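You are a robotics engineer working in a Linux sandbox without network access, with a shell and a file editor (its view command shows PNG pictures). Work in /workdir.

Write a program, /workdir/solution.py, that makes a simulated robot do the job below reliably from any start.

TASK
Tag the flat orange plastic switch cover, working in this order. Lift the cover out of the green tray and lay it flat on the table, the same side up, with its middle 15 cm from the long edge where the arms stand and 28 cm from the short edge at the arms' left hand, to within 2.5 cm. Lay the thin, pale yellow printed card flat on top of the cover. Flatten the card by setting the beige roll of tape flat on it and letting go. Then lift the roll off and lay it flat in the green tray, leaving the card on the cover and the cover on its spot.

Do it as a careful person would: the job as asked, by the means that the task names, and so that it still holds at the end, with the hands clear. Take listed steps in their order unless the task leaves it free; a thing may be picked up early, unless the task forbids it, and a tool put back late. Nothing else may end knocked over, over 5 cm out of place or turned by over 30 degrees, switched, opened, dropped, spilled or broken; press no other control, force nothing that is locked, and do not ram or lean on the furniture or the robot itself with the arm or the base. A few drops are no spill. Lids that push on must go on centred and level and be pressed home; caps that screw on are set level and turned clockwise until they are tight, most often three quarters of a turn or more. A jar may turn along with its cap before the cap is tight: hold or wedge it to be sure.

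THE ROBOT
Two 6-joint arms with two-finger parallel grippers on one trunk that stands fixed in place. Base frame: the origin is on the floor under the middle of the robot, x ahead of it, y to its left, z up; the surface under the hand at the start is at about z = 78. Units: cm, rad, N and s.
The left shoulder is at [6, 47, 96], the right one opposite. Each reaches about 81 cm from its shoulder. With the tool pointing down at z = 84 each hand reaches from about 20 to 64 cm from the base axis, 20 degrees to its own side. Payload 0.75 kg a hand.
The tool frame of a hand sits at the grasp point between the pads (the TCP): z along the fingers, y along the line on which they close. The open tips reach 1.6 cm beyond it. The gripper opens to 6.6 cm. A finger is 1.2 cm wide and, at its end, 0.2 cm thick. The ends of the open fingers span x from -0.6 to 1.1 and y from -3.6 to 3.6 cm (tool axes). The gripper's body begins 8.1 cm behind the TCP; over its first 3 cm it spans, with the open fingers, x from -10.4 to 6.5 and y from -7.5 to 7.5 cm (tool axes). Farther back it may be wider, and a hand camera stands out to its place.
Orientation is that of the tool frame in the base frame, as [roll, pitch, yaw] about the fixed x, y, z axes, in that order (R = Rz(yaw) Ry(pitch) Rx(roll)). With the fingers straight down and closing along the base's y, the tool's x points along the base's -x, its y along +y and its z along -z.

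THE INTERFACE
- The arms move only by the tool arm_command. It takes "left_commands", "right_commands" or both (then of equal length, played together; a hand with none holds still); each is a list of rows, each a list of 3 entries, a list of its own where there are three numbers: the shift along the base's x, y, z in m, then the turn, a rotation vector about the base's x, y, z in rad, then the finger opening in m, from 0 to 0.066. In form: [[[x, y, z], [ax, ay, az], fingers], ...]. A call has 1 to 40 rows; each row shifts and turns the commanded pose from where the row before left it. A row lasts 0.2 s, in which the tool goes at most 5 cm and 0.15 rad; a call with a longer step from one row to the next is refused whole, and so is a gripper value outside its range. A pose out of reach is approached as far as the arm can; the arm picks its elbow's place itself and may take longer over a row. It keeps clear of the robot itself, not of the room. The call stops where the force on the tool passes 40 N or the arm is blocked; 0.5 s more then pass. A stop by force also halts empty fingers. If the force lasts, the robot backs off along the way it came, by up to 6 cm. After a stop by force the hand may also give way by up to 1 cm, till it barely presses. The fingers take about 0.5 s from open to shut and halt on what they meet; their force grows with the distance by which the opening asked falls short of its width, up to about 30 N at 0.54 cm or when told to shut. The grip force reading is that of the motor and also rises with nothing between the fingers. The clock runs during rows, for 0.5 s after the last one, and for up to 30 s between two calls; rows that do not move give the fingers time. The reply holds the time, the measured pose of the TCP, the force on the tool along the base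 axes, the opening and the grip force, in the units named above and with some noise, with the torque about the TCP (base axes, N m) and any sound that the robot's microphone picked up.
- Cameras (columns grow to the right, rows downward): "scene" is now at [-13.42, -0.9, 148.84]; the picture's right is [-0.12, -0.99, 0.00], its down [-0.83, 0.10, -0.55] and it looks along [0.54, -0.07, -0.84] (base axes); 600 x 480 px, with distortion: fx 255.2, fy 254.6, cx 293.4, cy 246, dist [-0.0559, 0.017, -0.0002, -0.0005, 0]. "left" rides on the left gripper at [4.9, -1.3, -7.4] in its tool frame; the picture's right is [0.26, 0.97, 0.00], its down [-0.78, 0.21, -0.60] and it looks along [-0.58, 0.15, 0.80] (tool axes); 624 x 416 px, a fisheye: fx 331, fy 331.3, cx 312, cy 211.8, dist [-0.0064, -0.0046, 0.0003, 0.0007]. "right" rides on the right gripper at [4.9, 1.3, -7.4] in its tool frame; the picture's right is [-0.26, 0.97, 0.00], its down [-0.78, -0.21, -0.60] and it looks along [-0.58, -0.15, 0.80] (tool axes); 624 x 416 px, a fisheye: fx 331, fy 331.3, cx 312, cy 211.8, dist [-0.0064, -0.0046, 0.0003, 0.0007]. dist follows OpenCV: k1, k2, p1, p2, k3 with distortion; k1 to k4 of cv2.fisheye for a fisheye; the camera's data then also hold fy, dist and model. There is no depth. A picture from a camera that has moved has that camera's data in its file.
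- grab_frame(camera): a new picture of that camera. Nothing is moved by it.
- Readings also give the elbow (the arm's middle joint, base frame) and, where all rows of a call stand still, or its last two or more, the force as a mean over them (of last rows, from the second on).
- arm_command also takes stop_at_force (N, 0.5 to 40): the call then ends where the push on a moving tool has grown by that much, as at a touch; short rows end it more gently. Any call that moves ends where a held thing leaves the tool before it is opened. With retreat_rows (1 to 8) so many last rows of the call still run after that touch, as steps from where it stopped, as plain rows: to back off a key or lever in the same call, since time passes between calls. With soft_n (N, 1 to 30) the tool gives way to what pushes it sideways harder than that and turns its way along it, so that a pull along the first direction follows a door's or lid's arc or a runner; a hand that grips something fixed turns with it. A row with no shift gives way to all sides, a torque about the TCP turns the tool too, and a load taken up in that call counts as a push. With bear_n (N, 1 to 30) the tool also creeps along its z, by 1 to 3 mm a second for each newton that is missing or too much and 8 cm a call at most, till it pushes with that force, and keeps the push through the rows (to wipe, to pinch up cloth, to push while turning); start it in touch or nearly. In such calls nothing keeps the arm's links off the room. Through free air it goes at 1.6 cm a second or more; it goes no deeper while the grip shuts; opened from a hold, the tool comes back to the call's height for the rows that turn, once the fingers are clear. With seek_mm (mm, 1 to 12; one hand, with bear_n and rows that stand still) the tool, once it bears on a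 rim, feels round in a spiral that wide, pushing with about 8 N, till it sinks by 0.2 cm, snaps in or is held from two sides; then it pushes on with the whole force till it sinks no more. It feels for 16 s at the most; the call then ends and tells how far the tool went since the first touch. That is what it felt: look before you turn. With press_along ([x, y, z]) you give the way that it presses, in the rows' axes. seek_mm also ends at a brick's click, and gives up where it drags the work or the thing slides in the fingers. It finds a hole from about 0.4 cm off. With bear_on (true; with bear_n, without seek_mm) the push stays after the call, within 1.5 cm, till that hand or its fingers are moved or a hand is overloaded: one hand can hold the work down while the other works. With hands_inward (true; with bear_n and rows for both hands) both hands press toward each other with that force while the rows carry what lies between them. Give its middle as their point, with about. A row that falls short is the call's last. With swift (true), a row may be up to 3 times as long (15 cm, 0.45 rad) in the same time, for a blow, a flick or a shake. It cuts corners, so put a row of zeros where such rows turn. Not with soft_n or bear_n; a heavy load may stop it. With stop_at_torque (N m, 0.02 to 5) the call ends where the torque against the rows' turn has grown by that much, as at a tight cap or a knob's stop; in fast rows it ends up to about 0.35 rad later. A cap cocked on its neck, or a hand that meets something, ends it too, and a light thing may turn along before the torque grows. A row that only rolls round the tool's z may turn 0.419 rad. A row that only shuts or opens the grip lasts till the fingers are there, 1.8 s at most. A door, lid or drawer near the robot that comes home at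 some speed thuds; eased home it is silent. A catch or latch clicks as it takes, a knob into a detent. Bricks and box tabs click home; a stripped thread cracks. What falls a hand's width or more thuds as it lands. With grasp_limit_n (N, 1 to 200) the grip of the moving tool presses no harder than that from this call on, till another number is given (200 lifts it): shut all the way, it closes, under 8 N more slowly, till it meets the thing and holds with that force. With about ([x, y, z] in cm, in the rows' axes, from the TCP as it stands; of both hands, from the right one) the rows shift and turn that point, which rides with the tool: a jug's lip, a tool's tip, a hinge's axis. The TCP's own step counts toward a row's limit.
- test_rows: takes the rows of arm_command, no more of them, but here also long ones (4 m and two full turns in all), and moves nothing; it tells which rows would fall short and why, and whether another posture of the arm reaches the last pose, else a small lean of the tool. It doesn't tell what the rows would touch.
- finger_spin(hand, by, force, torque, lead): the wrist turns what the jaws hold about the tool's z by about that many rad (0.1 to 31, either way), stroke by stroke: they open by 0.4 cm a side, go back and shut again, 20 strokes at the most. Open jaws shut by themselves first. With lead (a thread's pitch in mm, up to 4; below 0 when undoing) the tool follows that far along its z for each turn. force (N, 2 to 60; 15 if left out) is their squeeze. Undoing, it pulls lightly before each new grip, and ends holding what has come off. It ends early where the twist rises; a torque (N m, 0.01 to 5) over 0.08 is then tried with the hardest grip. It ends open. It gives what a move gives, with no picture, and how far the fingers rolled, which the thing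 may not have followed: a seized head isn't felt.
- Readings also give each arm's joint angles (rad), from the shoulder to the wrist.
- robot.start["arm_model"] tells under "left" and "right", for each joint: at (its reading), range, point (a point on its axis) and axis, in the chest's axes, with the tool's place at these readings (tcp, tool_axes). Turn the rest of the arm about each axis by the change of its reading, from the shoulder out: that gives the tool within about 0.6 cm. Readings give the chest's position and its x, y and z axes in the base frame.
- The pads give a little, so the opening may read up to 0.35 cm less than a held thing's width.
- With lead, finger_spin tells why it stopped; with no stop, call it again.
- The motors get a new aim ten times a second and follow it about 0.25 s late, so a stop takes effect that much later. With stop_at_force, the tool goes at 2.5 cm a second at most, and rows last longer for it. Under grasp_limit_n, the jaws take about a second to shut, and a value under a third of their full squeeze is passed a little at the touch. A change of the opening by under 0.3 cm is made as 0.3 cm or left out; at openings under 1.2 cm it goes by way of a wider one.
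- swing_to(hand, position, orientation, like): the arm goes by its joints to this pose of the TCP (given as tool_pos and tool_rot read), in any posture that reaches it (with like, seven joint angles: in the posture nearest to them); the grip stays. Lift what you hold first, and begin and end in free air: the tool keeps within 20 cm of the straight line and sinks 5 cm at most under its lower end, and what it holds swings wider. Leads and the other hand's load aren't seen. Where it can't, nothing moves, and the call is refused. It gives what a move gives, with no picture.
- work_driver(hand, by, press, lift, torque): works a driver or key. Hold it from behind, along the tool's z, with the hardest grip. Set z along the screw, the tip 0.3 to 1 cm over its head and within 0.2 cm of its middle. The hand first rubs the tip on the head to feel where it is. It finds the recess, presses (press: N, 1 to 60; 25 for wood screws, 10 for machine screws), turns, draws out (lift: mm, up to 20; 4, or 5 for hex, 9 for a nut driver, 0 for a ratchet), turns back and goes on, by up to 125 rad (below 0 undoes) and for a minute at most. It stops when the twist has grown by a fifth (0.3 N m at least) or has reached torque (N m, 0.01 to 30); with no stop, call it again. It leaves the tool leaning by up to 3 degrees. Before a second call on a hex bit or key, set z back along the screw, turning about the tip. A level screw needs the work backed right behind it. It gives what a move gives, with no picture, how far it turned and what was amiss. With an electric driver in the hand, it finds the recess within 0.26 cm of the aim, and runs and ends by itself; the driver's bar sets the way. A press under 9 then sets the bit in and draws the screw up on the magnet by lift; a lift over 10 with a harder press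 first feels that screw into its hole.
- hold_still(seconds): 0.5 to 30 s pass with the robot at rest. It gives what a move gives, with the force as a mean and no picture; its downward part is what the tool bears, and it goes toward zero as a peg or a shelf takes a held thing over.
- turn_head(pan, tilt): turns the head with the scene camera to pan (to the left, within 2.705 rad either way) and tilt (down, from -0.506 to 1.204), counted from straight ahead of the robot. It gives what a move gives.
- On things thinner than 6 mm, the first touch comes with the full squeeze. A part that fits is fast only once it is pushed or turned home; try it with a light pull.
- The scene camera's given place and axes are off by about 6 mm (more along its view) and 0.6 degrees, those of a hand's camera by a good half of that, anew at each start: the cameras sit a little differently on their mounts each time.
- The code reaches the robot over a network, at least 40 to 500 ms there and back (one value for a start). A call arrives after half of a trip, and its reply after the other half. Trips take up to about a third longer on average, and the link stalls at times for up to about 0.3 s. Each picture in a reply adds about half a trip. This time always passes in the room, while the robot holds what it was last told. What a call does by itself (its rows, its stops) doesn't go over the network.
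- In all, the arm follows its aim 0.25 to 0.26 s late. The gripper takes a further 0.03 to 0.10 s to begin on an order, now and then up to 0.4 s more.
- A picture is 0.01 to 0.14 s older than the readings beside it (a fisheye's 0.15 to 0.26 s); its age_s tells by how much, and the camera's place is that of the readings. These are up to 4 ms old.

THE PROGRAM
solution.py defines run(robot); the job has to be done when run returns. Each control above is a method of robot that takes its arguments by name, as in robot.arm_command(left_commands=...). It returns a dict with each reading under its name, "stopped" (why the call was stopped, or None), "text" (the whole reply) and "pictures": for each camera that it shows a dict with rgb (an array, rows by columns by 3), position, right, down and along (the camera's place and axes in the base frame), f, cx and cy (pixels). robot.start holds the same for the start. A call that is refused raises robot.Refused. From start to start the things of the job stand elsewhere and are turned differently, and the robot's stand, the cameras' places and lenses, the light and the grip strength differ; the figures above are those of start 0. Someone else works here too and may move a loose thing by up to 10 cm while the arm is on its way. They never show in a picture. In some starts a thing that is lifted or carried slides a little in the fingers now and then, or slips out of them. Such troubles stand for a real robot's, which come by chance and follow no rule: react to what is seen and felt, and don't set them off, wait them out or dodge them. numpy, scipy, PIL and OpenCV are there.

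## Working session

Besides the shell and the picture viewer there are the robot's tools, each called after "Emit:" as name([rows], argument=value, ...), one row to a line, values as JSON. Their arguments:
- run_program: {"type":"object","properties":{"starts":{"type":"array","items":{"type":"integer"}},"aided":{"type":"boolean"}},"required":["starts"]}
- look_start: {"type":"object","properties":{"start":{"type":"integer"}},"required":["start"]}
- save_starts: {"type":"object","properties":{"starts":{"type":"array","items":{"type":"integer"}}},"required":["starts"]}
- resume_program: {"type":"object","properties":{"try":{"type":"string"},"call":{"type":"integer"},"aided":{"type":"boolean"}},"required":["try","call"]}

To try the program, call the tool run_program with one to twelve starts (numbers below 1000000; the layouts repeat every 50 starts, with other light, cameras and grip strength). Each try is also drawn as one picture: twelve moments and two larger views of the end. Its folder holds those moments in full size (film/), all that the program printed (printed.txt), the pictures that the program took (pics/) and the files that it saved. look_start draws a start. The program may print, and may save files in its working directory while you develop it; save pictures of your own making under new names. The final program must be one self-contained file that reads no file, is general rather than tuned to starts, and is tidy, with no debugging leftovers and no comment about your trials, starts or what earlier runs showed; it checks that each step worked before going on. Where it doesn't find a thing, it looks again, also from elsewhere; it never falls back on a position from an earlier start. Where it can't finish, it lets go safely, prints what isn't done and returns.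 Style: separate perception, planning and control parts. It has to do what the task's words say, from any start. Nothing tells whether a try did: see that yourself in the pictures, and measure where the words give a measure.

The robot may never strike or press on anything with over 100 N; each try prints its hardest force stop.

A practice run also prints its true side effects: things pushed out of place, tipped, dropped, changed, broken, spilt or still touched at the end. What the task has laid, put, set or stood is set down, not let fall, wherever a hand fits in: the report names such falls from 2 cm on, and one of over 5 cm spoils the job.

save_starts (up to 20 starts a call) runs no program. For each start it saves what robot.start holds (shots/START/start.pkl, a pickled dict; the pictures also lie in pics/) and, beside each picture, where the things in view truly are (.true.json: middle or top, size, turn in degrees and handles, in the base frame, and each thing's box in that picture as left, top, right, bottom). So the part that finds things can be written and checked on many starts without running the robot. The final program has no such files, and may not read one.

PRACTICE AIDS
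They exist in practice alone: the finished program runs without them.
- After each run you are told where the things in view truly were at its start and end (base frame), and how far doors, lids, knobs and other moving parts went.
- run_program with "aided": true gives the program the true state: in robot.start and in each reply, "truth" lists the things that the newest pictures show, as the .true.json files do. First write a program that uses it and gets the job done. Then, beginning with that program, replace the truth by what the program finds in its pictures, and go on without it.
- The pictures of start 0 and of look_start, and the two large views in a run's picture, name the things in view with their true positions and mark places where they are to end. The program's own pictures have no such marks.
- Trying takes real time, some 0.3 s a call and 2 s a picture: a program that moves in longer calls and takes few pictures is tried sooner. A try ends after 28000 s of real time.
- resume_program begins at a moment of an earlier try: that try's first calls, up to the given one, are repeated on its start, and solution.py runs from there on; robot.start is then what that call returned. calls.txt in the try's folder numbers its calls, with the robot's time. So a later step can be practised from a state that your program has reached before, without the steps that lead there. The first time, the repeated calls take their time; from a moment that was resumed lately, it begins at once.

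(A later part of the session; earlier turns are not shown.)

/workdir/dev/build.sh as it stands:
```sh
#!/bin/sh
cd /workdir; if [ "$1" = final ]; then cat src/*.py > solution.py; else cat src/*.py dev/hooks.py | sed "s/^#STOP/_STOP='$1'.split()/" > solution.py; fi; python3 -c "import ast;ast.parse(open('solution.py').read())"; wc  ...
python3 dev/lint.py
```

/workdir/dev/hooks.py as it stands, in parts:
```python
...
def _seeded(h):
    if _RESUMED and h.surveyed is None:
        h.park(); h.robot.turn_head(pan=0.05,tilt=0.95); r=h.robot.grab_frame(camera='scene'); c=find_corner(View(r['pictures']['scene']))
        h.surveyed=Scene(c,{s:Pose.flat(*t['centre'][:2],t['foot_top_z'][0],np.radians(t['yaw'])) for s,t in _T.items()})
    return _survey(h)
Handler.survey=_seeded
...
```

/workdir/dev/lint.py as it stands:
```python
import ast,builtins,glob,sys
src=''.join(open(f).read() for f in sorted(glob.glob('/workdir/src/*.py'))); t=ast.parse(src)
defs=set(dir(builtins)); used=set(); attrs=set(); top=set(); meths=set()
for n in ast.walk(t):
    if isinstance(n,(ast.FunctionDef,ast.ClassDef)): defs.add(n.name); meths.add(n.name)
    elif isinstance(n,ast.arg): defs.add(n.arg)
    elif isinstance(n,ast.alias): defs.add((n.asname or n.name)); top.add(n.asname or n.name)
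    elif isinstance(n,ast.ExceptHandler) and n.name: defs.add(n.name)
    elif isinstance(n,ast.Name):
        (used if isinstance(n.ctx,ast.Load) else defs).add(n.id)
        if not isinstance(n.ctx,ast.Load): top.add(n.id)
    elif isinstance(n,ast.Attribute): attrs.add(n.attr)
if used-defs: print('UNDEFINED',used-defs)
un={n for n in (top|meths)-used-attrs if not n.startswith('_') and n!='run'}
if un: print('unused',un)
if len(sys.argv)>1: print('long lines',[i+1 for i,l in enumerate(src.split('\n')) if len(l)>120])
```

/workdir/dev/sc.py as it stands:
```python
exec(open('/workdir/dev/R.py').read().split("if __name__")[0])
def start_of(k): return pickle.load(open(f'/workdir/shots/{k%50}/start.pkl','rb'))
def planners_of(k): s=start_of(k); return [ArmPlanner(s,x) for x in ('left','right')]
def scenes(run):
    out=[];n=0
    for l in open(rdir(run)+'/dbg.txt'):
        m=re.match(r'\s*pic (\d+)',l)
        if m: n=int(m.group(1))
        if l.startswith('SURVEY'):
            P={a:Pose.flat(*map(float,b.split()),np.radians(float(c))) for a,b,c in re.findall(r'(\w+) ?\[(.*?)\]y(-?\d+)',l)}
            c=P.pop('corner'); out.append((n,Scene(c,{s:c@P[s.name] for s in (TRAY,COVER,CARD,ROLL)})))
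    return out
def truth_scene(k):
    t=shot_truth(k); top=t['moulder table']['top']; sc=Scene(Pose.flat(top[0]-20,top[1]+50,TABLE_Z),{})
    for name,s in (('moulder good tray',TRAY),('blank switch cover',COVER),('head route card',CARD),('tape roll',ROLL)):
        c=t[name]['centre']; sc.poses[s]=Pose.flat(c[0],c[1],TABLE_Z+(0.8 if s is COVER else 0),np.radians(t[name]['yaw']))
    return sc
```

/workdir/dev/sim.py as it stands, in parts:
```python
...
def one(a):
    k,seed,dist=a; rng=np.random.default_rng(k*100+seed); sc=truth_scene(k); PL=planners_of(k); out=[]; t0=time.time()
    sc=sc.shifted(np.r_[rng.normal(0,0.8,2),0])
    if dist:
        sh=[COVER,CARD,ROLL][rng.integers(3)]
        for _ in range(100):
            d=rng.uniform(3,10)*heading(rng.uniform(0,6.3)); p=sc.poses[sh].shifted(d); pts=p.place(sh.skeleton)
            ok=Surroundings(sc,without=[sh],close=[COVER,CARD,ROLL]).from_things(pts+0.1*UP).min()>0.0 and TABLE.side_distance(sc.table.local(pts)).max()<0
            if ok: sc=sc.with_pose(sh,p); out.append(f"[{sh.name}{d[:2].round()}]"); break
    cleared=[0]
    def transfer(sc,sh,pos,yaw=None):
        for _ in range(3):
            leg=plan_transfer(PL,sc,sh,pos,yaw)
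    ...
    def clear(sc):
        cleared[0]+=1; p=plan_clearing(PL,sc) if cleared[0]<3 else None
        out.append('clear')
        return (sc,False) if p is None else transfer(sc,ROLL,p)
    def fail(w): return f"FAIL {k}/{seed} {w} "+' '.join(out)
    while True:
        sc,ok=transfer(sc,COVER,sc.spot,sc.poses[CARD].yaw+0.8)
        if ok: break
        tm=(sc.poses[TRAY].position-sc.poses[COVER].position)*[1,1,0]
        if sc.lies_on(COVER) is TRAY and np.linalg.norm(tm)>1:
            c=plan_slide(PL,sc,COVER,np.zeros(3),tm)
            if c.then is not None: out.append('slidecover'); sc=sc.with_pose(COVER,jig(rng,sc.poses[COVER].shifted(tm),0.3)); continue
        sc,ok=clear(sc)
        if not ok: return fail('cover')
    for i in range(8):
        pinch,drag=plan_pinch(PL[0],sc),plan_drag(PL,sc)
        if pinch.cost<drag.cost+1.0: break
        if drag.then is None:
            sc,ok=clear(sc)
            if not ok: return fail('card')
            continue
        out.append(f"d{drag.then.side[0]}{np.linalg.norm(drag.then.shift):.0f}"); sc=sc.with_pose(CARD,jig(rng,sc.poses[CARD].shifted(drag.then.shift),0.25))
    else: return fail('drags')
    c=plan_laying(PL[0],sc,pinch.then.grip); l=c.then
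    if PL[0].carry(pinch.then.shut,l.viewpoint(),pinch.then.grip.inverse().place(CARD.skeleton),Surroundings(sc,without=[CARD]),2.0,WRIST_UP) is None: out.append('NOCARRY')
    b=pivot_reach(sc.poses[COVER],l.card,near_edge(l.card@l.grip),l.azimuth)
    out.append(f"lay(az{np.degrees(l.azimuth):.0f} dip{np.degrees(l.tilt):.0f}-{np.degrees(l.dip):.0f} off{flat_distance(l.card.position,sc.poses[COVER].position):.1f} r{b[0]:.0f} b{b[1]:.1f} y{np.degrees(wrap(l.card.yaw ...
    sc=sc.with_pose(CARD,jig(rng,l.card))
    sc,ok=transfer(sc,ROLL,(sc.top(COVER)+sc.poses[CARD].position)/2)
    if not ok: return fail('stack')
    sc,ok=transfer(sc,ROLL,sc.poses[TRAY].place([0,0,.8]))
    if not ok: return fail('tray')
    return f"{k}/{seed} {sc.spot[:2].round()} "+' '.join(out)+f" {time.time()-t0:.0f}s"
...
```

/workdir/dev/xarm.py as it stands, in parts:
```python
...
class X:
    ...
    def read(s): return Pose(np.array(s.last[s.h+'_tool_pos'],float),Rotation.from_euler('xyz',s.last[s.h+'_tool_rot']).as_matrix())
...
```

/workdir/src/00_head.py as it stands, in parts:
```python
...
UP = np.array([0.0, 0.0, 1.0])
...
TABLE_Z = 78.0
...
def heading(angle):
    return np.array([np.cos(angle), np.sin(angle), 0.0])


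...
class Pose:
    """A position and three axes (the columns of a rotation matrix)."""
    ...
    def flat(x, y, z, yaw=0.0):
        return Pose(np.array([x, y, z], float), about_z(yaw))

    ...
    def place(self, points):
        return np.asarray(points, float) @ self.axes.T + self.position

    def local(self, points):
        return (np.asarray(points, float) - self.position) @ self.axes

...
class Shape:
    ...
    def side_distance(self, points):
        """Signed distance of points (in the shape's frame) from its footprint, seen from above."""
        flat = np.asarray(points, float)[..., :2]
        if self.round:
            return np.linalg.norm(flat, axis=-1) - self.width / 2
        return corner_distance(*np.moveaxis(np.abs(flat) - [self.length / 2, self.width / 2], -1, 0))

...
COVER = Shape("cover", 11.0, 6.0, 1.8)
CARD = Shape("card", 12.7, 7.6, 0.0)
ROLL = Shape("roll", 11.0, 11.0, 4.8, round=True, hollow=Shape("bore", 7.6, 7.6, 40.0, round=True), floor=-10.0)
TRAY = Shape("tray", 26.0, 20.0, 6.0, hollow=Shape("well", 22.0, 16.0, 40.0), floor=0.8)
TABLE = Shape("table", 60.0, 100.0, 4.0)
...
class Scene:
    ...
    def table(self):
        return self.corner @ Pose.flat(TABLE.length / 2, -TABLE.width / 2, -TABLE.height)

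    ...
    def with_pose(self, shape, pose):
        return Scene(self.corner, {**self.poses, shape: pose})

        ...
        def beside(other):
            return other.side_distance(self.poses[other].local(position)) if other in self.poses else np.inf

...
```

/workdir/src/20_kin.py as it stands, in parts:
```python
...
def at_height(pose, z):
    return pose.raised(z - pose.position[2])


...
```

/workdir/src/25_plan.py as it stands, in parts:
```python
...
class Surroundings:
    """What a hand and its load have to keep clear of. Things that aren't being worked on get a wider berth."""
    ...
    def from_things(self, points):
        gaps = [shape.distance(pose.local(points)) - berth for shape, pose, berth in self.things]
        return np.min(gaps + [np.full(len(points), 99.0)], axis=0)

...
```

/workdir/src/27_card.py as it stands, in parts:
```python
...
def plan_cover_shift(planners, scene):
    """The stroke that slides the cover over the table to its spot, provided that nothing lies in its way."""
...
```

```bash
cd /workdir && head -30 runs/041_start125/dbg.txt | cut -c1-200; cat src/10_view.py | sed -n 400,519p
```

```text
   pic 5 scene coverT[50.3, 4.4, 78.9]y42t0z[78.0, 79.8] cardT[70.9, 26.8, 78.0]y70t0z[78.0, 78.0] rollT[43.8, 25.1, 80.4]y-81t0z[78.0, 82.8]
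   pic 7 scene coverT[50.3, 4.4, 78.9]y42t0z[78.0, 79.8] cardT[70.9, 26.8, 78.0]y70t0z[78.0, 78.0] rollT[43.8, 25.1, 80.4]y-81t0z[78.0, 82.8]
CRASH KeyError: Shape(name='tray', length=26.0, width=20.0, height=6.0, round=False, hollow=Shape(name='well', length=22.0, width=16.0, height=40.0, round=False, hollow=None, floor=0.0), floor=0.8)   
  Traceback (most recent call last):
    File "solution.py", line 2186, in _advance
      try: return _adv(j)
                  ~~~~^^^
    File "solution.py", line 2079, in advance
      action = self.next_action(self.handler.survey())
                                ~~~~~~~~~~~~~~~~~~~^^
    File "solution.py", line 2195, in _seeded
      return _survey(h)
    File "solution.py", line 2148, in g
      r=f(*a,**k); after(r,*a,**k); return r
    File "solution.py", line 1690, in survey
      scene = read_scene(self.robot.grab_frame(camera="scene")["pictures"]["scene"], self.surveyed)
    File "solution.py", line 647, in read_scene
      before = corner @ earlier.corner.inverse() @ earlier.poses[shape]
                                                   ~~~~~~~~~~~~~^^^^^^^
  KeyError: Shape(name='tray', length=26.0, width=20.0, height=6.0, round=False, hollow=Shape(name='well', length=22.0, width=16.0, height=40.0, round=False, hollow=None, floor=0.0), floor=0.8)
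  
KeyError: Shape(name='tray', length=26.0, width=20.0, height=6.0, round=False, hollow=Shape(name='well', length=22.0, width=16.0, height=40.0, round=False, hollow=None, floor=0.0), floor=0.8)
   pic 9 scene coverT[50.3, 4.4, 78.9]y42t0z[78.0, 79.8] cardT[70.9, 26.8, 78.0]y70t0z[78.0, 78.0] rollT[43.8, 25.1, 80.4]y-81t0z[78.0, 82.8]
CRASH KeyError: Shape(name='tray', length=26.0, width=20.0, height=6.0, round=False, hollow=Shape(name='well', length=22.0, width=16.0, height=40.0, round=False, hollow=None, floor=0.0), floor=0.8)   
  Traceback (most recent call last):
    File "solution.py", line 2186, in _advance
      try: return _adv(j)
                  ~~~~^^^
    File "solution.py", line 2079, in advance
      action = self.next_action(self.handler.survey())
def hide_walls(view, tray):
    """Hides the green outside the tray's opening, since a thing in the tray may go on behind it."""
    opening = silhouette(view, tray.place(TRAY.hollow.rim(TRAY.height) * [0.97, 0.96, 1.0]))
    view.hide(colour_masks(view, TRAY, opening)[0] & ~opening & silhouette(view, tray.place(1.1 * TRAY.corners)))


def read_scene(picture, earlier):
    """The scene in a picture from the head, or None. An earlier scene helps with what's covered up."""
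    view = View(picture)
    corner = find_corner(view)
    if corner is None:
        return None
    hide_room(view, corner)
    seen, lids = {}, np.zeros_like(view.hidden)
    for shape in (TRAY, ROLL, CARD, COVER):
        pose = find_anywhere(view, shape, corner, lids)
        if earlier is not None:
            before = corner @ earlier.corner.inverse() @ earlier.poses[shape]
            if shape is CARD and flat_distance(before.position, seen[ROLL].position) < 9.0:
                pose = pose if pose and flat_distance(pose.position, before.position) < 12.0 else before
            elif shape is COVER and pose is None:
                pose = find_covered(view, before, seen[CARD], seen[TRAY])
        if pose is None:
            return None
        if shape is TRAY:
            hide_room(view, corner, pose)
            hide_walls(view, pose)
        else:
            lids |= silhouette(view, pose.place(shape.corners))
            view.hide(lids)
        seen[shape] = pose
    scene = Scene(corner, {})
    for shape in (TRAY, COVER, CARD, ROLL):
        scene.poses[shape] = onto_support(view, scene, shape, seen[shape])
    return scene


def overlap(view, shape, pose):
    """How well the blobs of a thing's colour coincide with where a pose puts it, from 0 to 1."""
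    region = silhouette(view, pose.place(shape.corners)) & ~view.hidden
    shares = []
    for mask in colour_masks(view, shape, region):
        labels = cv2.connectedComponents((mask & ~view.hidden).astype(np.uint8))[1]
        blobs = np.isin(labels, labels[region & mask])
        shares.append(np.sum(blobs & region) / (np.sum(blobs | region) + 1.0))
    return max(shares)


@dataclass(frozen=True)
class Bias:
    """How a hand truly lies compared with its readings: leaning about the TCP, and a little higher."""
    lean: np.ndarray
    rise: float

    def true(self, reading):
        return Pose(reading.position + self.rise * UP, self.lean @ reading.axes)

    def reading(self, pose):
        return Pose(pose.position - self.rise * UP, self.lean.T @ pose.axes)

    def apparent(self, reading, pose):
        """Where the camera of a hand with this reading shows what truly has the given pose."""
        return reading @ self.true(reading).inverse() @ pose


NO_BIAS = Bias(np.eye(3), 0.0)


@dataclass
class Doubt:
    """How far a thing may show from where it's expected: sideways, in height and in tilt."""
    sideways: float
    height: float
    tilt: float


FIRST_LOOK = Doubt(5.5, 0.5, 0.08)
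FIRST_LOOK_WRIST_UP = Doubt(7.0, 1.0, 0.08)
SECOND_LOOK_WRIST_UP = Doubt(2.5, 0.5, 0.04)
LATER_LOOK = Doubt(1.2, 0.2, 0.02)
IN_HAND = Doubt(4.0, 1.2, 0.15)
FROM_HEAD = Doubt(12.0, 0.01, 0.001)
FROM_HEAD_IN_PLACE = Doubt(3.0, 0.01, 0.001)


def inspect(view, shape, expected, doubt, pivot=None, visible=0.0):
    """A thing's pose, turned as little from the expected one as its looks allow; None unless enough is visible."""
    sighting = find(view, shape, Expectation(expected, doubt.sideways, doubt.height, doubt.tilt, pivot))
    if sighting is None or sighting.visible < visible:
        return None
    turned = (expected.inverse() @ sighting.pose).yaw
    return sighting.pose @ Pose.flat(0, 0, 0, (0.0 if shape.round else wrap(turned, np.pi)) - turned)


def locate_level(view, reading, bias, shape, doubt, pose):
    """Sees a thing that lies level at a known height, from a hand. Gives its pose and the hand's bias, or None.

    What looks a little tilted or too high is put down to the hand, and so is a small turn at a first look.
    """
    seen = inspect(view, shape, bias.apparent(reading, pose), doubt, reading.position)
    if seen is None or seen.tilt > LEANING_TILT:
        return None
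    lean = Pose(reading.position, bias.lean @ seen.axes).levelling() @ bias.lean
    turned = 0.0 if shape.round else wrap(Pose(reading.position, lean @ seen.axes).yaw - pose.yaw)
    if doubt is not LATER_LOOK and abs(turned) < 0.17:
        lean, turned = about_z(-turned) @ lean, 0.0
    x, y, z = reading.position + lean @ (seen.position - reading.position)
    if abs(turned) > 0.5:
        return None
    return Pose.flat(x, y, pose.position[2], pose.yaw + turned), Bias(lean, pose.position[2] - z)


def locate_leaning(view, reading, bias, shape, doubt, pose, floor):
    """Sees a thing that leans with its lowest point on a floor. Gives its pose and the hand's bias, or None."""
    seen = inspect(view, shape, bias.apparent(reading, pose), Doubt(doubt.sideways + 1.0, 1.5, 0.35))
    if seen is None or seen.tilt < LEANING_TILT / 2:
        return None
    seen = bias.true(reading) @ reading.inverse() @ seen
    sink = np.clip(seen.place(shape.corners)[:, 2].min() - floor, -1.5, 1.5)
    return seen.raised(-sink), Bias(bias.lean, bias.rise - sink)
```

```bash
cd /workdir && python3 - <<'E'
p='dev/hooks.py'; s=open(p).read()
s=s.replace("for s,t in _T.items()})\n","for s,t in _T.items()}) if len(_T)==4 else None\n")
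open(p,'w').write(s)
E
dev/build.sh force_block
```

```text
2219 solution.py
```

Emit:
resume_program(try="040_start125", call=43, aided=true)

```text
start 125: the program ran to its end; ended at 339 s after 144 calls; force stops 0; side effects: none; picture: runs/042_start125/film.png
truly, at the start (base frame, cm): blank switch cover middle [50.0, -19.7, 79.7], turned 0.0 degrees; moulder table top [55.0, -10.0, 78.0], turned 0.0 degrees; head route card middle [70.9, 26.8, 78.0], turned 70.0 degrees; tape roll middle [43.8, 25.1, 80.4], turned -81.0 degrees; moulder good tray top [50.0, -19.7, 78.8], turned 0.0 degrees; moulder good tray middle [50.0, -19.7, 81.0], turned 0.0 degrees; measuring jug middle [53.0, -44.6, 85.2], turned 90.0 degrees
truly, at the end (base frame, cm): blank switch cover middle [49.4, 12.3, 78.9], turned 41.0 degrees; moulder table top [55.0, -10.0, 78.0], turned 0.0 degrees; head route card middle [49.2, 11.5, 79.8], turned 137.0 degrees; tape roll middle [49.6, -19.3, 81.2], turned -57.0 degrees; moulder good tray top [50.0, -19.7, 78.8], turned 0.0 degrees; measuring jug middle [53.0, -44.6, 85.2], turned 90.0 degrees; moulder good tray middle [50.0, -19.7, 81.0], turned 0.0 degrees
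Done.
```

```bash
cd /workdir && python3 - <<'E'
p='dev/sim.py'; s=open(p).read()
s=s.replace("    if dist:\n","""    def beside(sc,sh,at,yaw):
        for _ in range(300):
            d=rng.uniform(5,10.5)*heading(rng.uniform(0,6.3)); p=Pose.flat(*(at+d)[:2],TABLE_Z,yaw+rng.uniform(-.4,.4)); pts=p.place(sh.skeleton)+(0.5 if sh is CARD else 0.1)*UP
            ok=Surroundings(sc,without=[sh,CARD],close=[COVER,CARD,ROLL]).from_things(pts).min()>0.3 and TABLE.side_distance(sc.table.local(pts)).max()<0
            if sh is ROLL: ok=ok and CARD.side_distance(sc.poses[CARD].local(pts)).min()>0
            if ok: out.append(f"[{sh.name}@{d[:2].round()}]"); return sc.with_pose(sh,p)
        return sc
    if dist==1:
""")
s=s.replace("    for i in range(8):\n","    if dist==2: sc=beside(sc,CARD,sc.poses[COVER].position,sc.poses[COVER].yaw+rng.uniform(-.6,.6))\n    for i in range(8):\n")
s=s.replace("    sc,ok=transfer(sc,ROLL,sc.poses[TRAY]","    if dist==2: sc=beside(sc,ROLL,sc.poses[COVER].position,0.0)\n    sc,ok=transfer(sc,ROLL,sc.poses[TRAY]")
s=s.replace("        sc,ok=clear(sc)\n        if not ok: return fail('cover')","        if plan_cover_shift(PL,sc).then is not None: out.append('shift'); sc=sc.with_pose(COVER,at_height(Pose.flat(*sc.spot,sc.poses[COVER].yaw),TABLE_Z)); break\n        sc,ok=clear(sc)\n        if not ok: return fail('cover')")
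open(p,'w').write(s)
E
(time timeout 570 python3 dev/sim.py '[3]' 2 '[k for k in range(30) if k!=19]' 2>&1 | cut -c1-200) 2>&1
```

```text
0/3 [ 52. -10.] c:r10 [card@[-2.  9.]] clear r:l35 dl18 lay(az-25 dip27-38 off0.4 r8 b0.1 y17 c5) r:l42 r:r10 [roll@[ 7. -7.]] r:r10 39s
FAIL 1/3 card c:r0 [card@[-4. -9.]] clear r:l35 clear r:l42 clear
2/3 [45. -3.] c:r10 [card@[ 5. -7.]] dr9 dr7 dl26 lay(az-2 dip27-38 off0.0 r7 b0.5 y76 c7) r:l20 r:r10 41s
3/3 [44. -3.] c:r10 [card@[ 3. 10.]] dl16 lay(az5 dip22-32 off1.2 r13 b0.1 y2 c5) r:l20 [roll@[ 5. -9.]] r:r0 2s
4/3 [46. -7.] c:r10 [card@[ 6. -8.]] dr10 dr6 dr5 dl19 lay(az-12 dip27-38 off0.2 r8 b0.6 y29 c5) r:r28 [roll@[ 9. -5.]] r:r10 26s
5/3 [45. -5.] c:r10 [card@[ 3. -9.]] dr15 dr7 dr6 dr5 dl19 lay(az-2 dip27-38 off0.0 r8 b0.4 y46 c5) r:r28 [roll@[10. -3.]] r:r20 31s
6/3 [44. -3.] c:r10 [card@[ 6. -7.]] dr9 dr7 dr5 dl21 lay(az5 dip27-38 off0.0 r9 b0.7 y-87 c6) r:l20 r:r10 22s
7/3 [45. -3.] c:r10 [card@[10. -3.]] dr6 dr4 dl18 lay(az-38 dip22-32 off0.0 r12 b1.6 y32 c6) r:l20 [roll@[-9. -4.]] r:r0 15s
8/3 [50.  2.] c:r28 [card@[  2. -10.]] dr11 dr7 dr6 dl24 lay(az10 dip27-38 off0.8 r8 b0.7 y20 c5) r:l20 [roll@[ 7. -7.]] r:r28 14s
9/3 [45. -3.] c:r10 [card@[ 6. -7.]] dr7 dr6 dl25 lay(az0 dip27-38 off0.0 r9 b1.8 y52 c6) r:l20 r:r10 14s
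10/3 [49.  2.] c:r28 [card@[ 6. -7.]] dl36 lay(az-5 dip27-38 off0.0 r9 b2.3 y49 c6) r:l20 [roll@[10. -1.]] r:r42 4s
11/3 [46. -4.] c:r20 [card@[ 7. -6.]] clear r:l10 dr8 dr5 dl21 lay(az-18 dip27-38 off0.0 r8 b0.6 y29 c5) r:l20 [roll@[ 9. -5.]] r:r10 25s
12/3 [44. -4.] c:r10 [card@[7. 2.]] dl27 lay(az-20 dip27-38 off0.0 r11 b2.4 y60 c6) r:l20 r:r10 6s
13/3 [51. -8.] c:r20 [card@[ 7. -6.]] clear r:l10 dr9 dr6 dr5 dr4 dl15 lay(az-18 dip27-38 off0.0 r8 b1.3 y41 c5) r:r42 [roll@[ 9. -4.]] r:r20 56s
14/3 [45. -8.] c:r10 [card@[ 0. -9.]] dr15 dr7 dr6 dr4 dl18 lay(az-18 dip27-38 off0.0 r8 b0.6 y56 c6) r:l28 r:r10 53s
15/3 [45. -8.] c:r10 [card@[ 5. -8.]] dr7 dr8 dr6 dr5 dl20 lay(az-20 dip22-32 off0.2 r13 b1.6 y35 c5) r:r20 [roll@[  0. -10.]] r:r0 47s
FAIL 16/3 card c:r20 [card@[ -1. -10.]] clear r:l42 clear r:l42 clear
17/3 [50.  2.] c:r28 [card@[10.  1.]] dl26 lay(az7 dip27-38 off0.0 r11 b2.0 y86 c7) r:l20 r:r28 10s
18/3 [51. -3.] c:r20 [card@[-5.  7.]] dl8 dl13 lay(az0 dip22-32 off0.4 r13 b0.4 y-54 c5) r:l28 [roll@[-4. 10.]] r:r28 6s
20/3 [45. -3.] c:r10 [card@[10. -2.]] dl26 lay(az-12 dip27-38 off0.0 r11 b2.6 y63 c7) r:l20 [roll@[-9. -6.]] r:r10 21s
21/3 [45. -3.] c:r10 [card@[-2. -9.]] dr17 dr7 dr6 dl23 lay(az-10 dip27-38 off0.0 r8 b0.6 y53 c5) r:l20 [roll@[-7.  8.]] r:r10 28s
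22/3 [50.  3.] c:r28 [card@[ 9. -1.]] dl8 dl22 lay(az0 dip27-38 off0.0 r8 b0.6 y51 c5) r:l20 [roll@[10. -3.]] r:r42 16s
23/3 [49.  2.] c:r28 [card@[ 8. -2.]] dl7 dl23 lay(az2 dip27-38 off0.0 r8 b0.9 y58 c6) r:l20 r:r20 14s
FAIL 24/3 card c:r10 [card@[ -0. -10.]] clear r:l28 clear r:l28 clear
FAIL 25/3 card c:r28 c:l10 [card@[-8. -6.]] clear r:l20 clear r:l20 clear
FAIL 26/3 drags c:r20 [card@[ 7. -8.]] dr6 dr4 dr5 dr6 dr1 dr5 dr6 dr1
27/3 [49. -3.] c:r20 [card@[ 3. -8.]] dr14 dr7 dr6 dl22 lay(az0 dip27-38 off1.8 r8 b0.2 y62 c8) r:r28 [roll@[ 9. -5.]] r:r20 31s
28/3 [45. -3.] c:r10 [card@[ 8. -3.]] dr8 dr2 dl24 lay(az5 dip27-38 off0.0 r8 b0.1 y49 c5) r:l20 r:r10 25s
29/3 [45. -3.] c:r10 [card@[  3. -10.]] dr13 dr6 dl24 lay(az-7 dip27-38 off0.0 r8 b0.3 y31 c5) r:l20 [roll@[-9.  4.]] r:r10 14s

real	6m4.116s
user	10m47.197s
sys	0m0.427s
```

```bash
cd /workdir && dev/build.sh
```

```text
2219 solution.py
```

Emit:
run_program(starts=[129,150,151,152,153,154,155,156,157,158,174,175], aided=true)

```text
start 129: the program ran to its end; ended at 298 s after 168 calls; force stops 0; side effects: none; picture: runs/043_start129/film.png
truly, at the start (base frame, cm): blank switch cover middle [42.0, -30.0, 79.7], turned 0.0 degrees; moulder table top [50.0, -25.0, 78.0], turned 0.0 degrees; head route card middle [56.1, 19.5, 78.0], turned 178.0 degrees; tape roll middle [35.3, 13.5, 80.4], turned 156.0 degrees; moulder good tray top [42.0, -30.0, 78.8], turned 0.0 degrees; moulder good tray middle [42.0, -30.0, 81.0], turned 0.0 degrees; measuring jug middle [45.0, -55.0, 85.2], turned 90.0 degrees
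truly, at the end (base frame, cm): blank switch cover middle [44.9, -3.1, 78.9], turned 47.0 degrees; moulder table top [50.0, -25.0, 78.0], turned 0.0 degrees; head route card middle [44.7, -3.2, 79.8], turned -135.0 degrees; tape roll middle [42.3, -29.7, 81.2], turned 141.0 degrees; moulder good tray top [42.0, -30.0, 78.8], turned 0.0 degrees; measuring jug middle [45.0, -55.0, 85.2], turned 90.0 degrees; moulder good tray middle [42.0, -30.0, 81.0], turned 0.0 degrees
Setback: the right hand doesn't see the cover where it was | Done.

start 150: the program ran to its end; ended at 255 s after 135 calls; force stops 0; side effects: none; picture: runs/043_start150/film.png
truly, at the start (base frame, cm): blank switch cover middle [52.9, -35.0, 79.7], turned 0.0 degrees; moulder table top [55.0, -30.0, 78.0], turned 0.0 degrees; head route card middle [63.1, 14.9, 78.0], turned 21.0 degrees; tape roll middle [45.8, 12.5, 80.4], turned 174.0 degrees; moulder good tray top [52.9, -35.0, 78.8], turned 0.0 degrees; moulder good tray middle [52.9, -35.0, 81.0], turned 0.0 degrees; measuring jug middle [55.9, -60.0, 85.2], turned 90.0 degrees
truly, at the end (base frame, cm): blank switch cover middle [50.5, -7.3, 78.9], turned 62.0 degrees; moulder table top [55.0, -30.0, 78.0], turned 0.0 degrees; head route card middle [48.7, -5.9, 79.8], turned 56.0 degrees; tape roll middle [52.8, -35.2, 81.2], turned -176.0 degrees; moulder good tray top [52.9, -35.0, 78.8], turned 0.0 degrees; measuring jug middle [55.9, -60.0, 85.2], turned 90.0 degrees; moulder good tray middle [52.9, -35.0, 81.0], turned 0.0 degrees
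Done.

start 151: the program ran to its end; ended at 243 s after 134 calls; force stops 0; side effects: none; picture: runs/043_start151/film.png
truly, at the start (base frame, cm): blank switch cover middle [45.0, -39.3, 79.7], turned 0.0 degrees; moulder table top [50.0, -30.0, 78.0], turned 0.0 degrees; head route card middle [58.6, 14.2, 78.0], turned -90.0 degrees; tape roll middle [35.6, 3.9, 80.4], turned 37.0 degrees; moulder good tray top [45.0, -39.3, 78.8], turned 0.0 degrees; moulder good tray middle [45.0, -39.3, 81.0], turned 0.0 degrees
truly, at the end (base frame, cm): blank switch cover middle [45.8, -7.7, 78.9], turned -46.0 degrees; moulder table top [50.0, -30.0, 78.0], turned 0.0 degrees; head route card middle [46.1, -7.8, 79.8], turned -14.0 degrees; tape roll middle [44.8, -39.0, 81.2], turned 40.0 degrees; moulder good tray top [45.0, -39.3, 78.8], turned 0.0 degrees; measuring jug middle [48.0, -64.2, 85.2], turned 90.0 degrees; moulder good tray middle [45.0, -39.3, 81.0], turned 0.0 degrees
Done.

start 152: the program ran to its end; ended at 262 s after 145 calls; force stops 0; side effects: none; picture: runs/043_start152/film.png
truly, at the start (base frame, cm): blank switch cover middle [47.9, -30.0, 79.7], turned 0.0 degrees; moulder table top [50.0, -25.0, 78.0], turned 0.0 degrees; head route card middle [53.1, 17.6, 78.0], turned 103.0 degrees; tape roll middle [38.7, 13.7, 80.4], turned -118.0 degrees; moulder good tray top [47.9, -30.0, 78.8], turned 0.0 degrees; moulder good tray middle [47.9, -30.0, 81.0], turned 0.0 degrees
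truly, at the end (base frame, cm): blank switch cover middle [45.4, -2.4, 78.9], turned -1.0 degrees; moulder table top [50.0, -25.0, 78.0], turned 0.0 degrees; head route card middle [45.0, -2.9, 79.8], turned 179.0 degrees; tape roll middle [48.4, -30.7, 81.2], turned -109.0 degrees; moulder good tray top [47.9, -30.0, 78.8], turned 0.0 degrees; measuring jug middle [50.9, -55.0, 85.2], turned 90.0 degrees; moulder good tray middle [47.9, -30.0, 81.0], turned 0.0 degrees
Setback: the left hand doesn't see the roll where it was | Done.

start 153: the program ran to its end; ended at 264 s after 134 calls; force stops 0; side effects: none; picture: runs/043_start153/film.png
truly, at the start (base frame, cm): blank switch cover middle [41.9, -30.0, 79.7], turned 0.0 degrees; moulder table top [50.0, -25.0, 78.0], turned 0.0 degrees; head route card middle [57.7, 18.3, 78.0], turned -43.0 degrees; tape roll middle [35.7, 14.7, 80.4], turned -13.0 degrees; moulder good tray top [41.9, -30.0, 78.8], turned 0.0 degrees; moulder good tray middle [41.9, -30.0, 81.0], turned 0.0 degrees; measuring jug middle [44.9, -55.0, 85.2], turned 90.0 degrees
truly, at the end (base frame, cm): blank switch cover middle [44.9, -3.8, 78.9], turned 1.0 degrees; moulder table top [50.0, -25.0, 78.0], turned 0.0 degrees; head route card middle [45.1, -3.7, 79.8], turned 13.0 degrees; tape roll middle [41.8, -29.9, 81.2], turned -52.0 degrees; moulder good tray top [41.9, -30.0, 78.8], turned 0.0 degrees; measuring jug middle [44.9, -55.0, 85.2], turned 90.0 degrees; moulder good tray middle [41.9, -30.0, 81.0], turned 0.0 degrees
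Done.

start 154: the program ran to its end; ended at 283 s after 149 calls; force stops 0; side effects: none; picture: runs/043_start154/film.png
truly, at the start (base frame, cm): blank switch cover middle [52.2, -35.0, 79.7], turned 0.0 degrees; moulder table top [50.0, -30.0, 78.0], turned 0.0 degrees; head route card middle [61.8, 15.0, 78.0], turned -9.0 degrees; tape roll middle [40.2, 9.4, 80.4], turned 128.0 degrees; moulder good tray top [52.2, -35.0, 78.8], turned 0.0 degrees; moulder good tray middle [52.2, -35.0, 81.0], turned 0.0 degrees
truly, at the end (base frame, cm): blank switch cover middle [44.4, -7.4, 78.9], turned 30.0 degrees; moulder table top [50.0, -30.0, 78.0], turned 0.0 degrees; head route card middle [43.8, -7.1, 79.8], turned 36.0 degrees; tape roll middle [52.0, -35.0, 81.2], turned 155.0 degrees; moulder good tray top [52.2, -35.0, 78.8], turned 0.0 degrees; measuring jug middle [55.2, -60.0, 85.2], turned 90.0 degrees; moulder good tray middle [52.2, -35.0, 81.0], turned 0.0 degrees
Setback: the card isn't under the left hand's fingers | Done.

start 155: the program ran to its end; ended at 246 s after 144 calls; force stops 0; side effects: none; picture: runs/043_start155/film.png
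truly, at the start (base frame, cm): blank switch cover middle [47.5, -30.0, 79.7], turned 0.0 degrees; moulder table top [50.0, -25.0, 78.0], turned 0.0 degrees; head route card middle [60.4, 19.2, 78.0], turned 171.0 degrees; tape roll middle [41.5, 9.0, 80.4], turned -179.0 degrees; moulder good tray top [47.5, -30.0, 78.8], turned 0.0 degrees; moulder good tray middle [47.5, -30.0, 81.0], turned 0.0 degrees; measuring jug middle [50.5, -55.0, 85.2], turned 90.0 degrees
truly, at the end (base frame, cm): blank switch cover middle [44.8, -2.3, 78.9], turned 46.0 degrees; moulder table top [50.0, -25.0, 78.0], turned 0.0 degrees; head route card middle [45.1, -2.6, 79.8], turned -143.0 degrees; tape roll middle [47.7, -29.8, 81.2], turned 152.0 degrees; moulder good tray top [47.5, -30.0, 78.8], turned 0.0 degrees; measuring jug middle [50.5, -55.0, 85.2], turned 90.0 degrees; moulder good tray middle [47.5, -30.0, 81.0], turned 0.0 degrees
Setback: the roll has been moved | Done.

start 156: the program ran to its end; ended at 227 s after 131 calls; force stops 0; side effects: none; picture: runs/043_start156/film.png
truly, at the start (base frame, cm): blank switch cover middle [45.0, -27.6, 79.7], turned 0.0 degrees; moulder table top [50.0, -25.0, 78.0], turned 0.0 degrees; head route card middle [51.0, 16.7, 78.0], turned -86.0 degrees; tape roll middle [39.3, 10.5, 80.4], turned 174.0 degrees; moulder good tray top [45.0, -27.6, 78.8], turned 0.0 degrees; moulder good tray middle [45.0, -27.6, 81.0], turned 0.0 degrees; measuring jug middle [48.0, -52.5, 85.2], turned 90.0 degrees
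truly, at the end (base frame, cm): blank switch cover middle [45.1, -3.1, 78.9], turned 16.0 degrees; moulder table top [50.0, -25.0, 78.0], turned 0.0 degrees; head route card middle [44.5, -3.6, 79.8], turned 1.0 degrees; tape roll middle [45.7, -27.4, 81.2], turned 170.0 degrees; moulder good tray top [45.0, -27.6, 78.8], turned 0.0 degrees; measuring jug middle [48.0, -52.5, 85.2], turned 90.0 degrees; moulder good tray middle [45.0, -27.6, 81.0], turned 0.0 degrees
Done.

start 157: the program ran to its end; ended at 455 s after 254 calls; force stops 0; side effects: none; picture: runs/043_start157/film.png
truly, at the start (base frame, cm): blank switch cover middle [45.0, -26.7, 79.7], turned 0.0 degrees; moulder table top [50.0, -25.0, 78.0], turned 0.0 degrees; head route card middle [63.6, 17.5, 78.0], turned -119.0 degrees; tape roll middle [45.9, 14.3, 80.4], turned 35.0 degrees; moulder good tray top [45.0, -26.7, 78.8], turned 0.0 degrees; moulder good tray middle [45.0, -26.7, 81.0], turned 0.0 degrees; measuring jug middle [48.0, -51.7, 85.2], turned 90.0 degrees
truly, at the end (base frame, cm): blank switch cover middle [44.6, -3.2, 78.9], turned 98.0 degrees; moulder table top [50.0, -25.0, 78.0], turned 0.0 degrees; head route card middle [45.6, -3.3, 79.8], turned -58.0 degrees; tape roll middle [44.7, -26.6, 81.2], turned 18.0 degrees; moulder good tray top [45.0, -26.7, 78.8], turned 0.0 degrees; measuring jug middle [48.0, -51.7, 85.2], turned 90.0 degrees; moulder good tray middle [45.0, -26.7, 81.0], turned 0.0 degrees
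Setback: the card has stayed on the table | Setback: the left arm was stopped: stopped in row 5 (left hand): the h | Setback: the left arm was stopped: stopped in row 8 (left hand): the h | Done.

start 158: the program ran to its end; ended at 466 s after 238 calls; force stops 0; side effects: none; picture: runs/043_start158/film.png
truly, at the start (base frame, cm): blank switch cover middle [50.0, -30.3, 79.7], turned 0.0 degrees; moulder table top [55.0, -20.0, 78.0], turned 0.0 degrees; head route card middle [68.7, 17.5, 78.0], turned 111.0 degrees; tape roll middle [46.2, 15.0, 80.4], turned 166.0 degrees; moulder good tray top [50.0, -30.3, 78.8], turned 0.0 degrees; moulder good tray middle [50.0, -30.3, 81.0], turned 0.0 degrees; measuring jug middle [53.0, -55.3, 85.2], turned 90.0 degrees
truly, at the end (base frame, cm): blank switch cover middle [49.9, 2.1, 78.9], turned 44.0 degrees; moulder table top [55.0, -20.0, 78.0], turned 0.0 degrees; head route card middle [51.5, 3.1, 79.8], turned 175.0 degrees; tape roll middle [49.8, -30.6, 81.2], turned -142.0 degrees; moulder good tray top [50.0, -30.3, 78.8], turned 0.0 degrees; measuring jug middle [53.0, -55.3, 85.2], turned 90.0 degrees; moulder good tray middle [50.0, -30.3, 81.0], turned 0.0 degrees
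Setback: the right arm was stopped: stopped in row 8 (right hand): the | Setback: the left arm was stopped: stopped in row 5 (left hand): the h | Done.

start 174: the program ran to its end; ended at 263 s after 146 calls; force stops 0; side effects: none; picture: runs/043_start174/film.png
truly, at the start (base frame, cm): blank switch cover middle [52.2, -30.0, 79.7], turned 0.0 degrees; moulder table top [50.0, -25.0, 78.0], turned 0.0 degrees; head route card middle [52.2, 9.2, 78.0], turned 5.0 degrees; tape roll middle [35.9, 7.3, 80.4], turned -87.0 degrees; moulder good tray top [52.2, -30.0, 78.8], turned 0.0 degrees; moulder good tray middle [52.2, -30.0, 81.0], turned 0.0 degrees; measuring jug middle [55.2, -55.0, 85.2], turned 90.0 degrees
truly, at the end (base frame, cm): blank switch cover middle [44.4, -2.9, 78.9], turned 77.0 degrees; moulder table top [50.0, -25.0, 78.0], turned 0.0 degrees; head route card middle [44.5, -3.2, 79.8], turned 63.0 degrees; tape roll middle [52.7, -30.1, 81.2], turned -80.0 degrees; moulder good tray top [52.2, -30.0, 78.8], turned 0.0 degrees; measuring jug middle [55.2, -55.0, 85.2], turned 90.0 degrees; moulder good tray middle [52.2, -30.0, 81.0], turned 0.0 degrees
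Setback: the right hand doesn't see the roll where it was | Done.

start 175: the program ran to its end; ended at 428 s after 197 calls; force stops 0; side effects: none; picture: runs/043_start175/film.png
truly, at the start (base frame, cm): blank switch cover middle [50.0, -19.7, 79.7], turned 0.0 degrees; head route card middle [70.9, 26.8, 78.0], turned 70.0 degrees; tape roll middle [43.8, 25.1, 80.4], turned -81.0 degrees; moulder good tray top [50.0, -19.7, 78.8], turned 0.0 degrees; moulder good tray middle [50.0, -19.7, 81.0], turned 0.0 degrees
truly, at the end (base frame, cm): blank switch cover middle [50.0, 11.6, 78.9], turned 121.0 degrees; moulder table top [55.0, -10.0, 78.0], turned 0.0 degrees; head route card middle [49.5, 11.0, 79.8], turned 122.0 degrees; tape roll middle [49.9, -19.7, 81.2], turned -58.0 degrees; moulder good tray top [50.0, -19.7, 78.8], turned 0.0 degrees; measuring jug middle [53.0, -44.6, 85.2], turned 90.0 degrees
Setback: the left hand doesn't see the roll where it was | Done.
```

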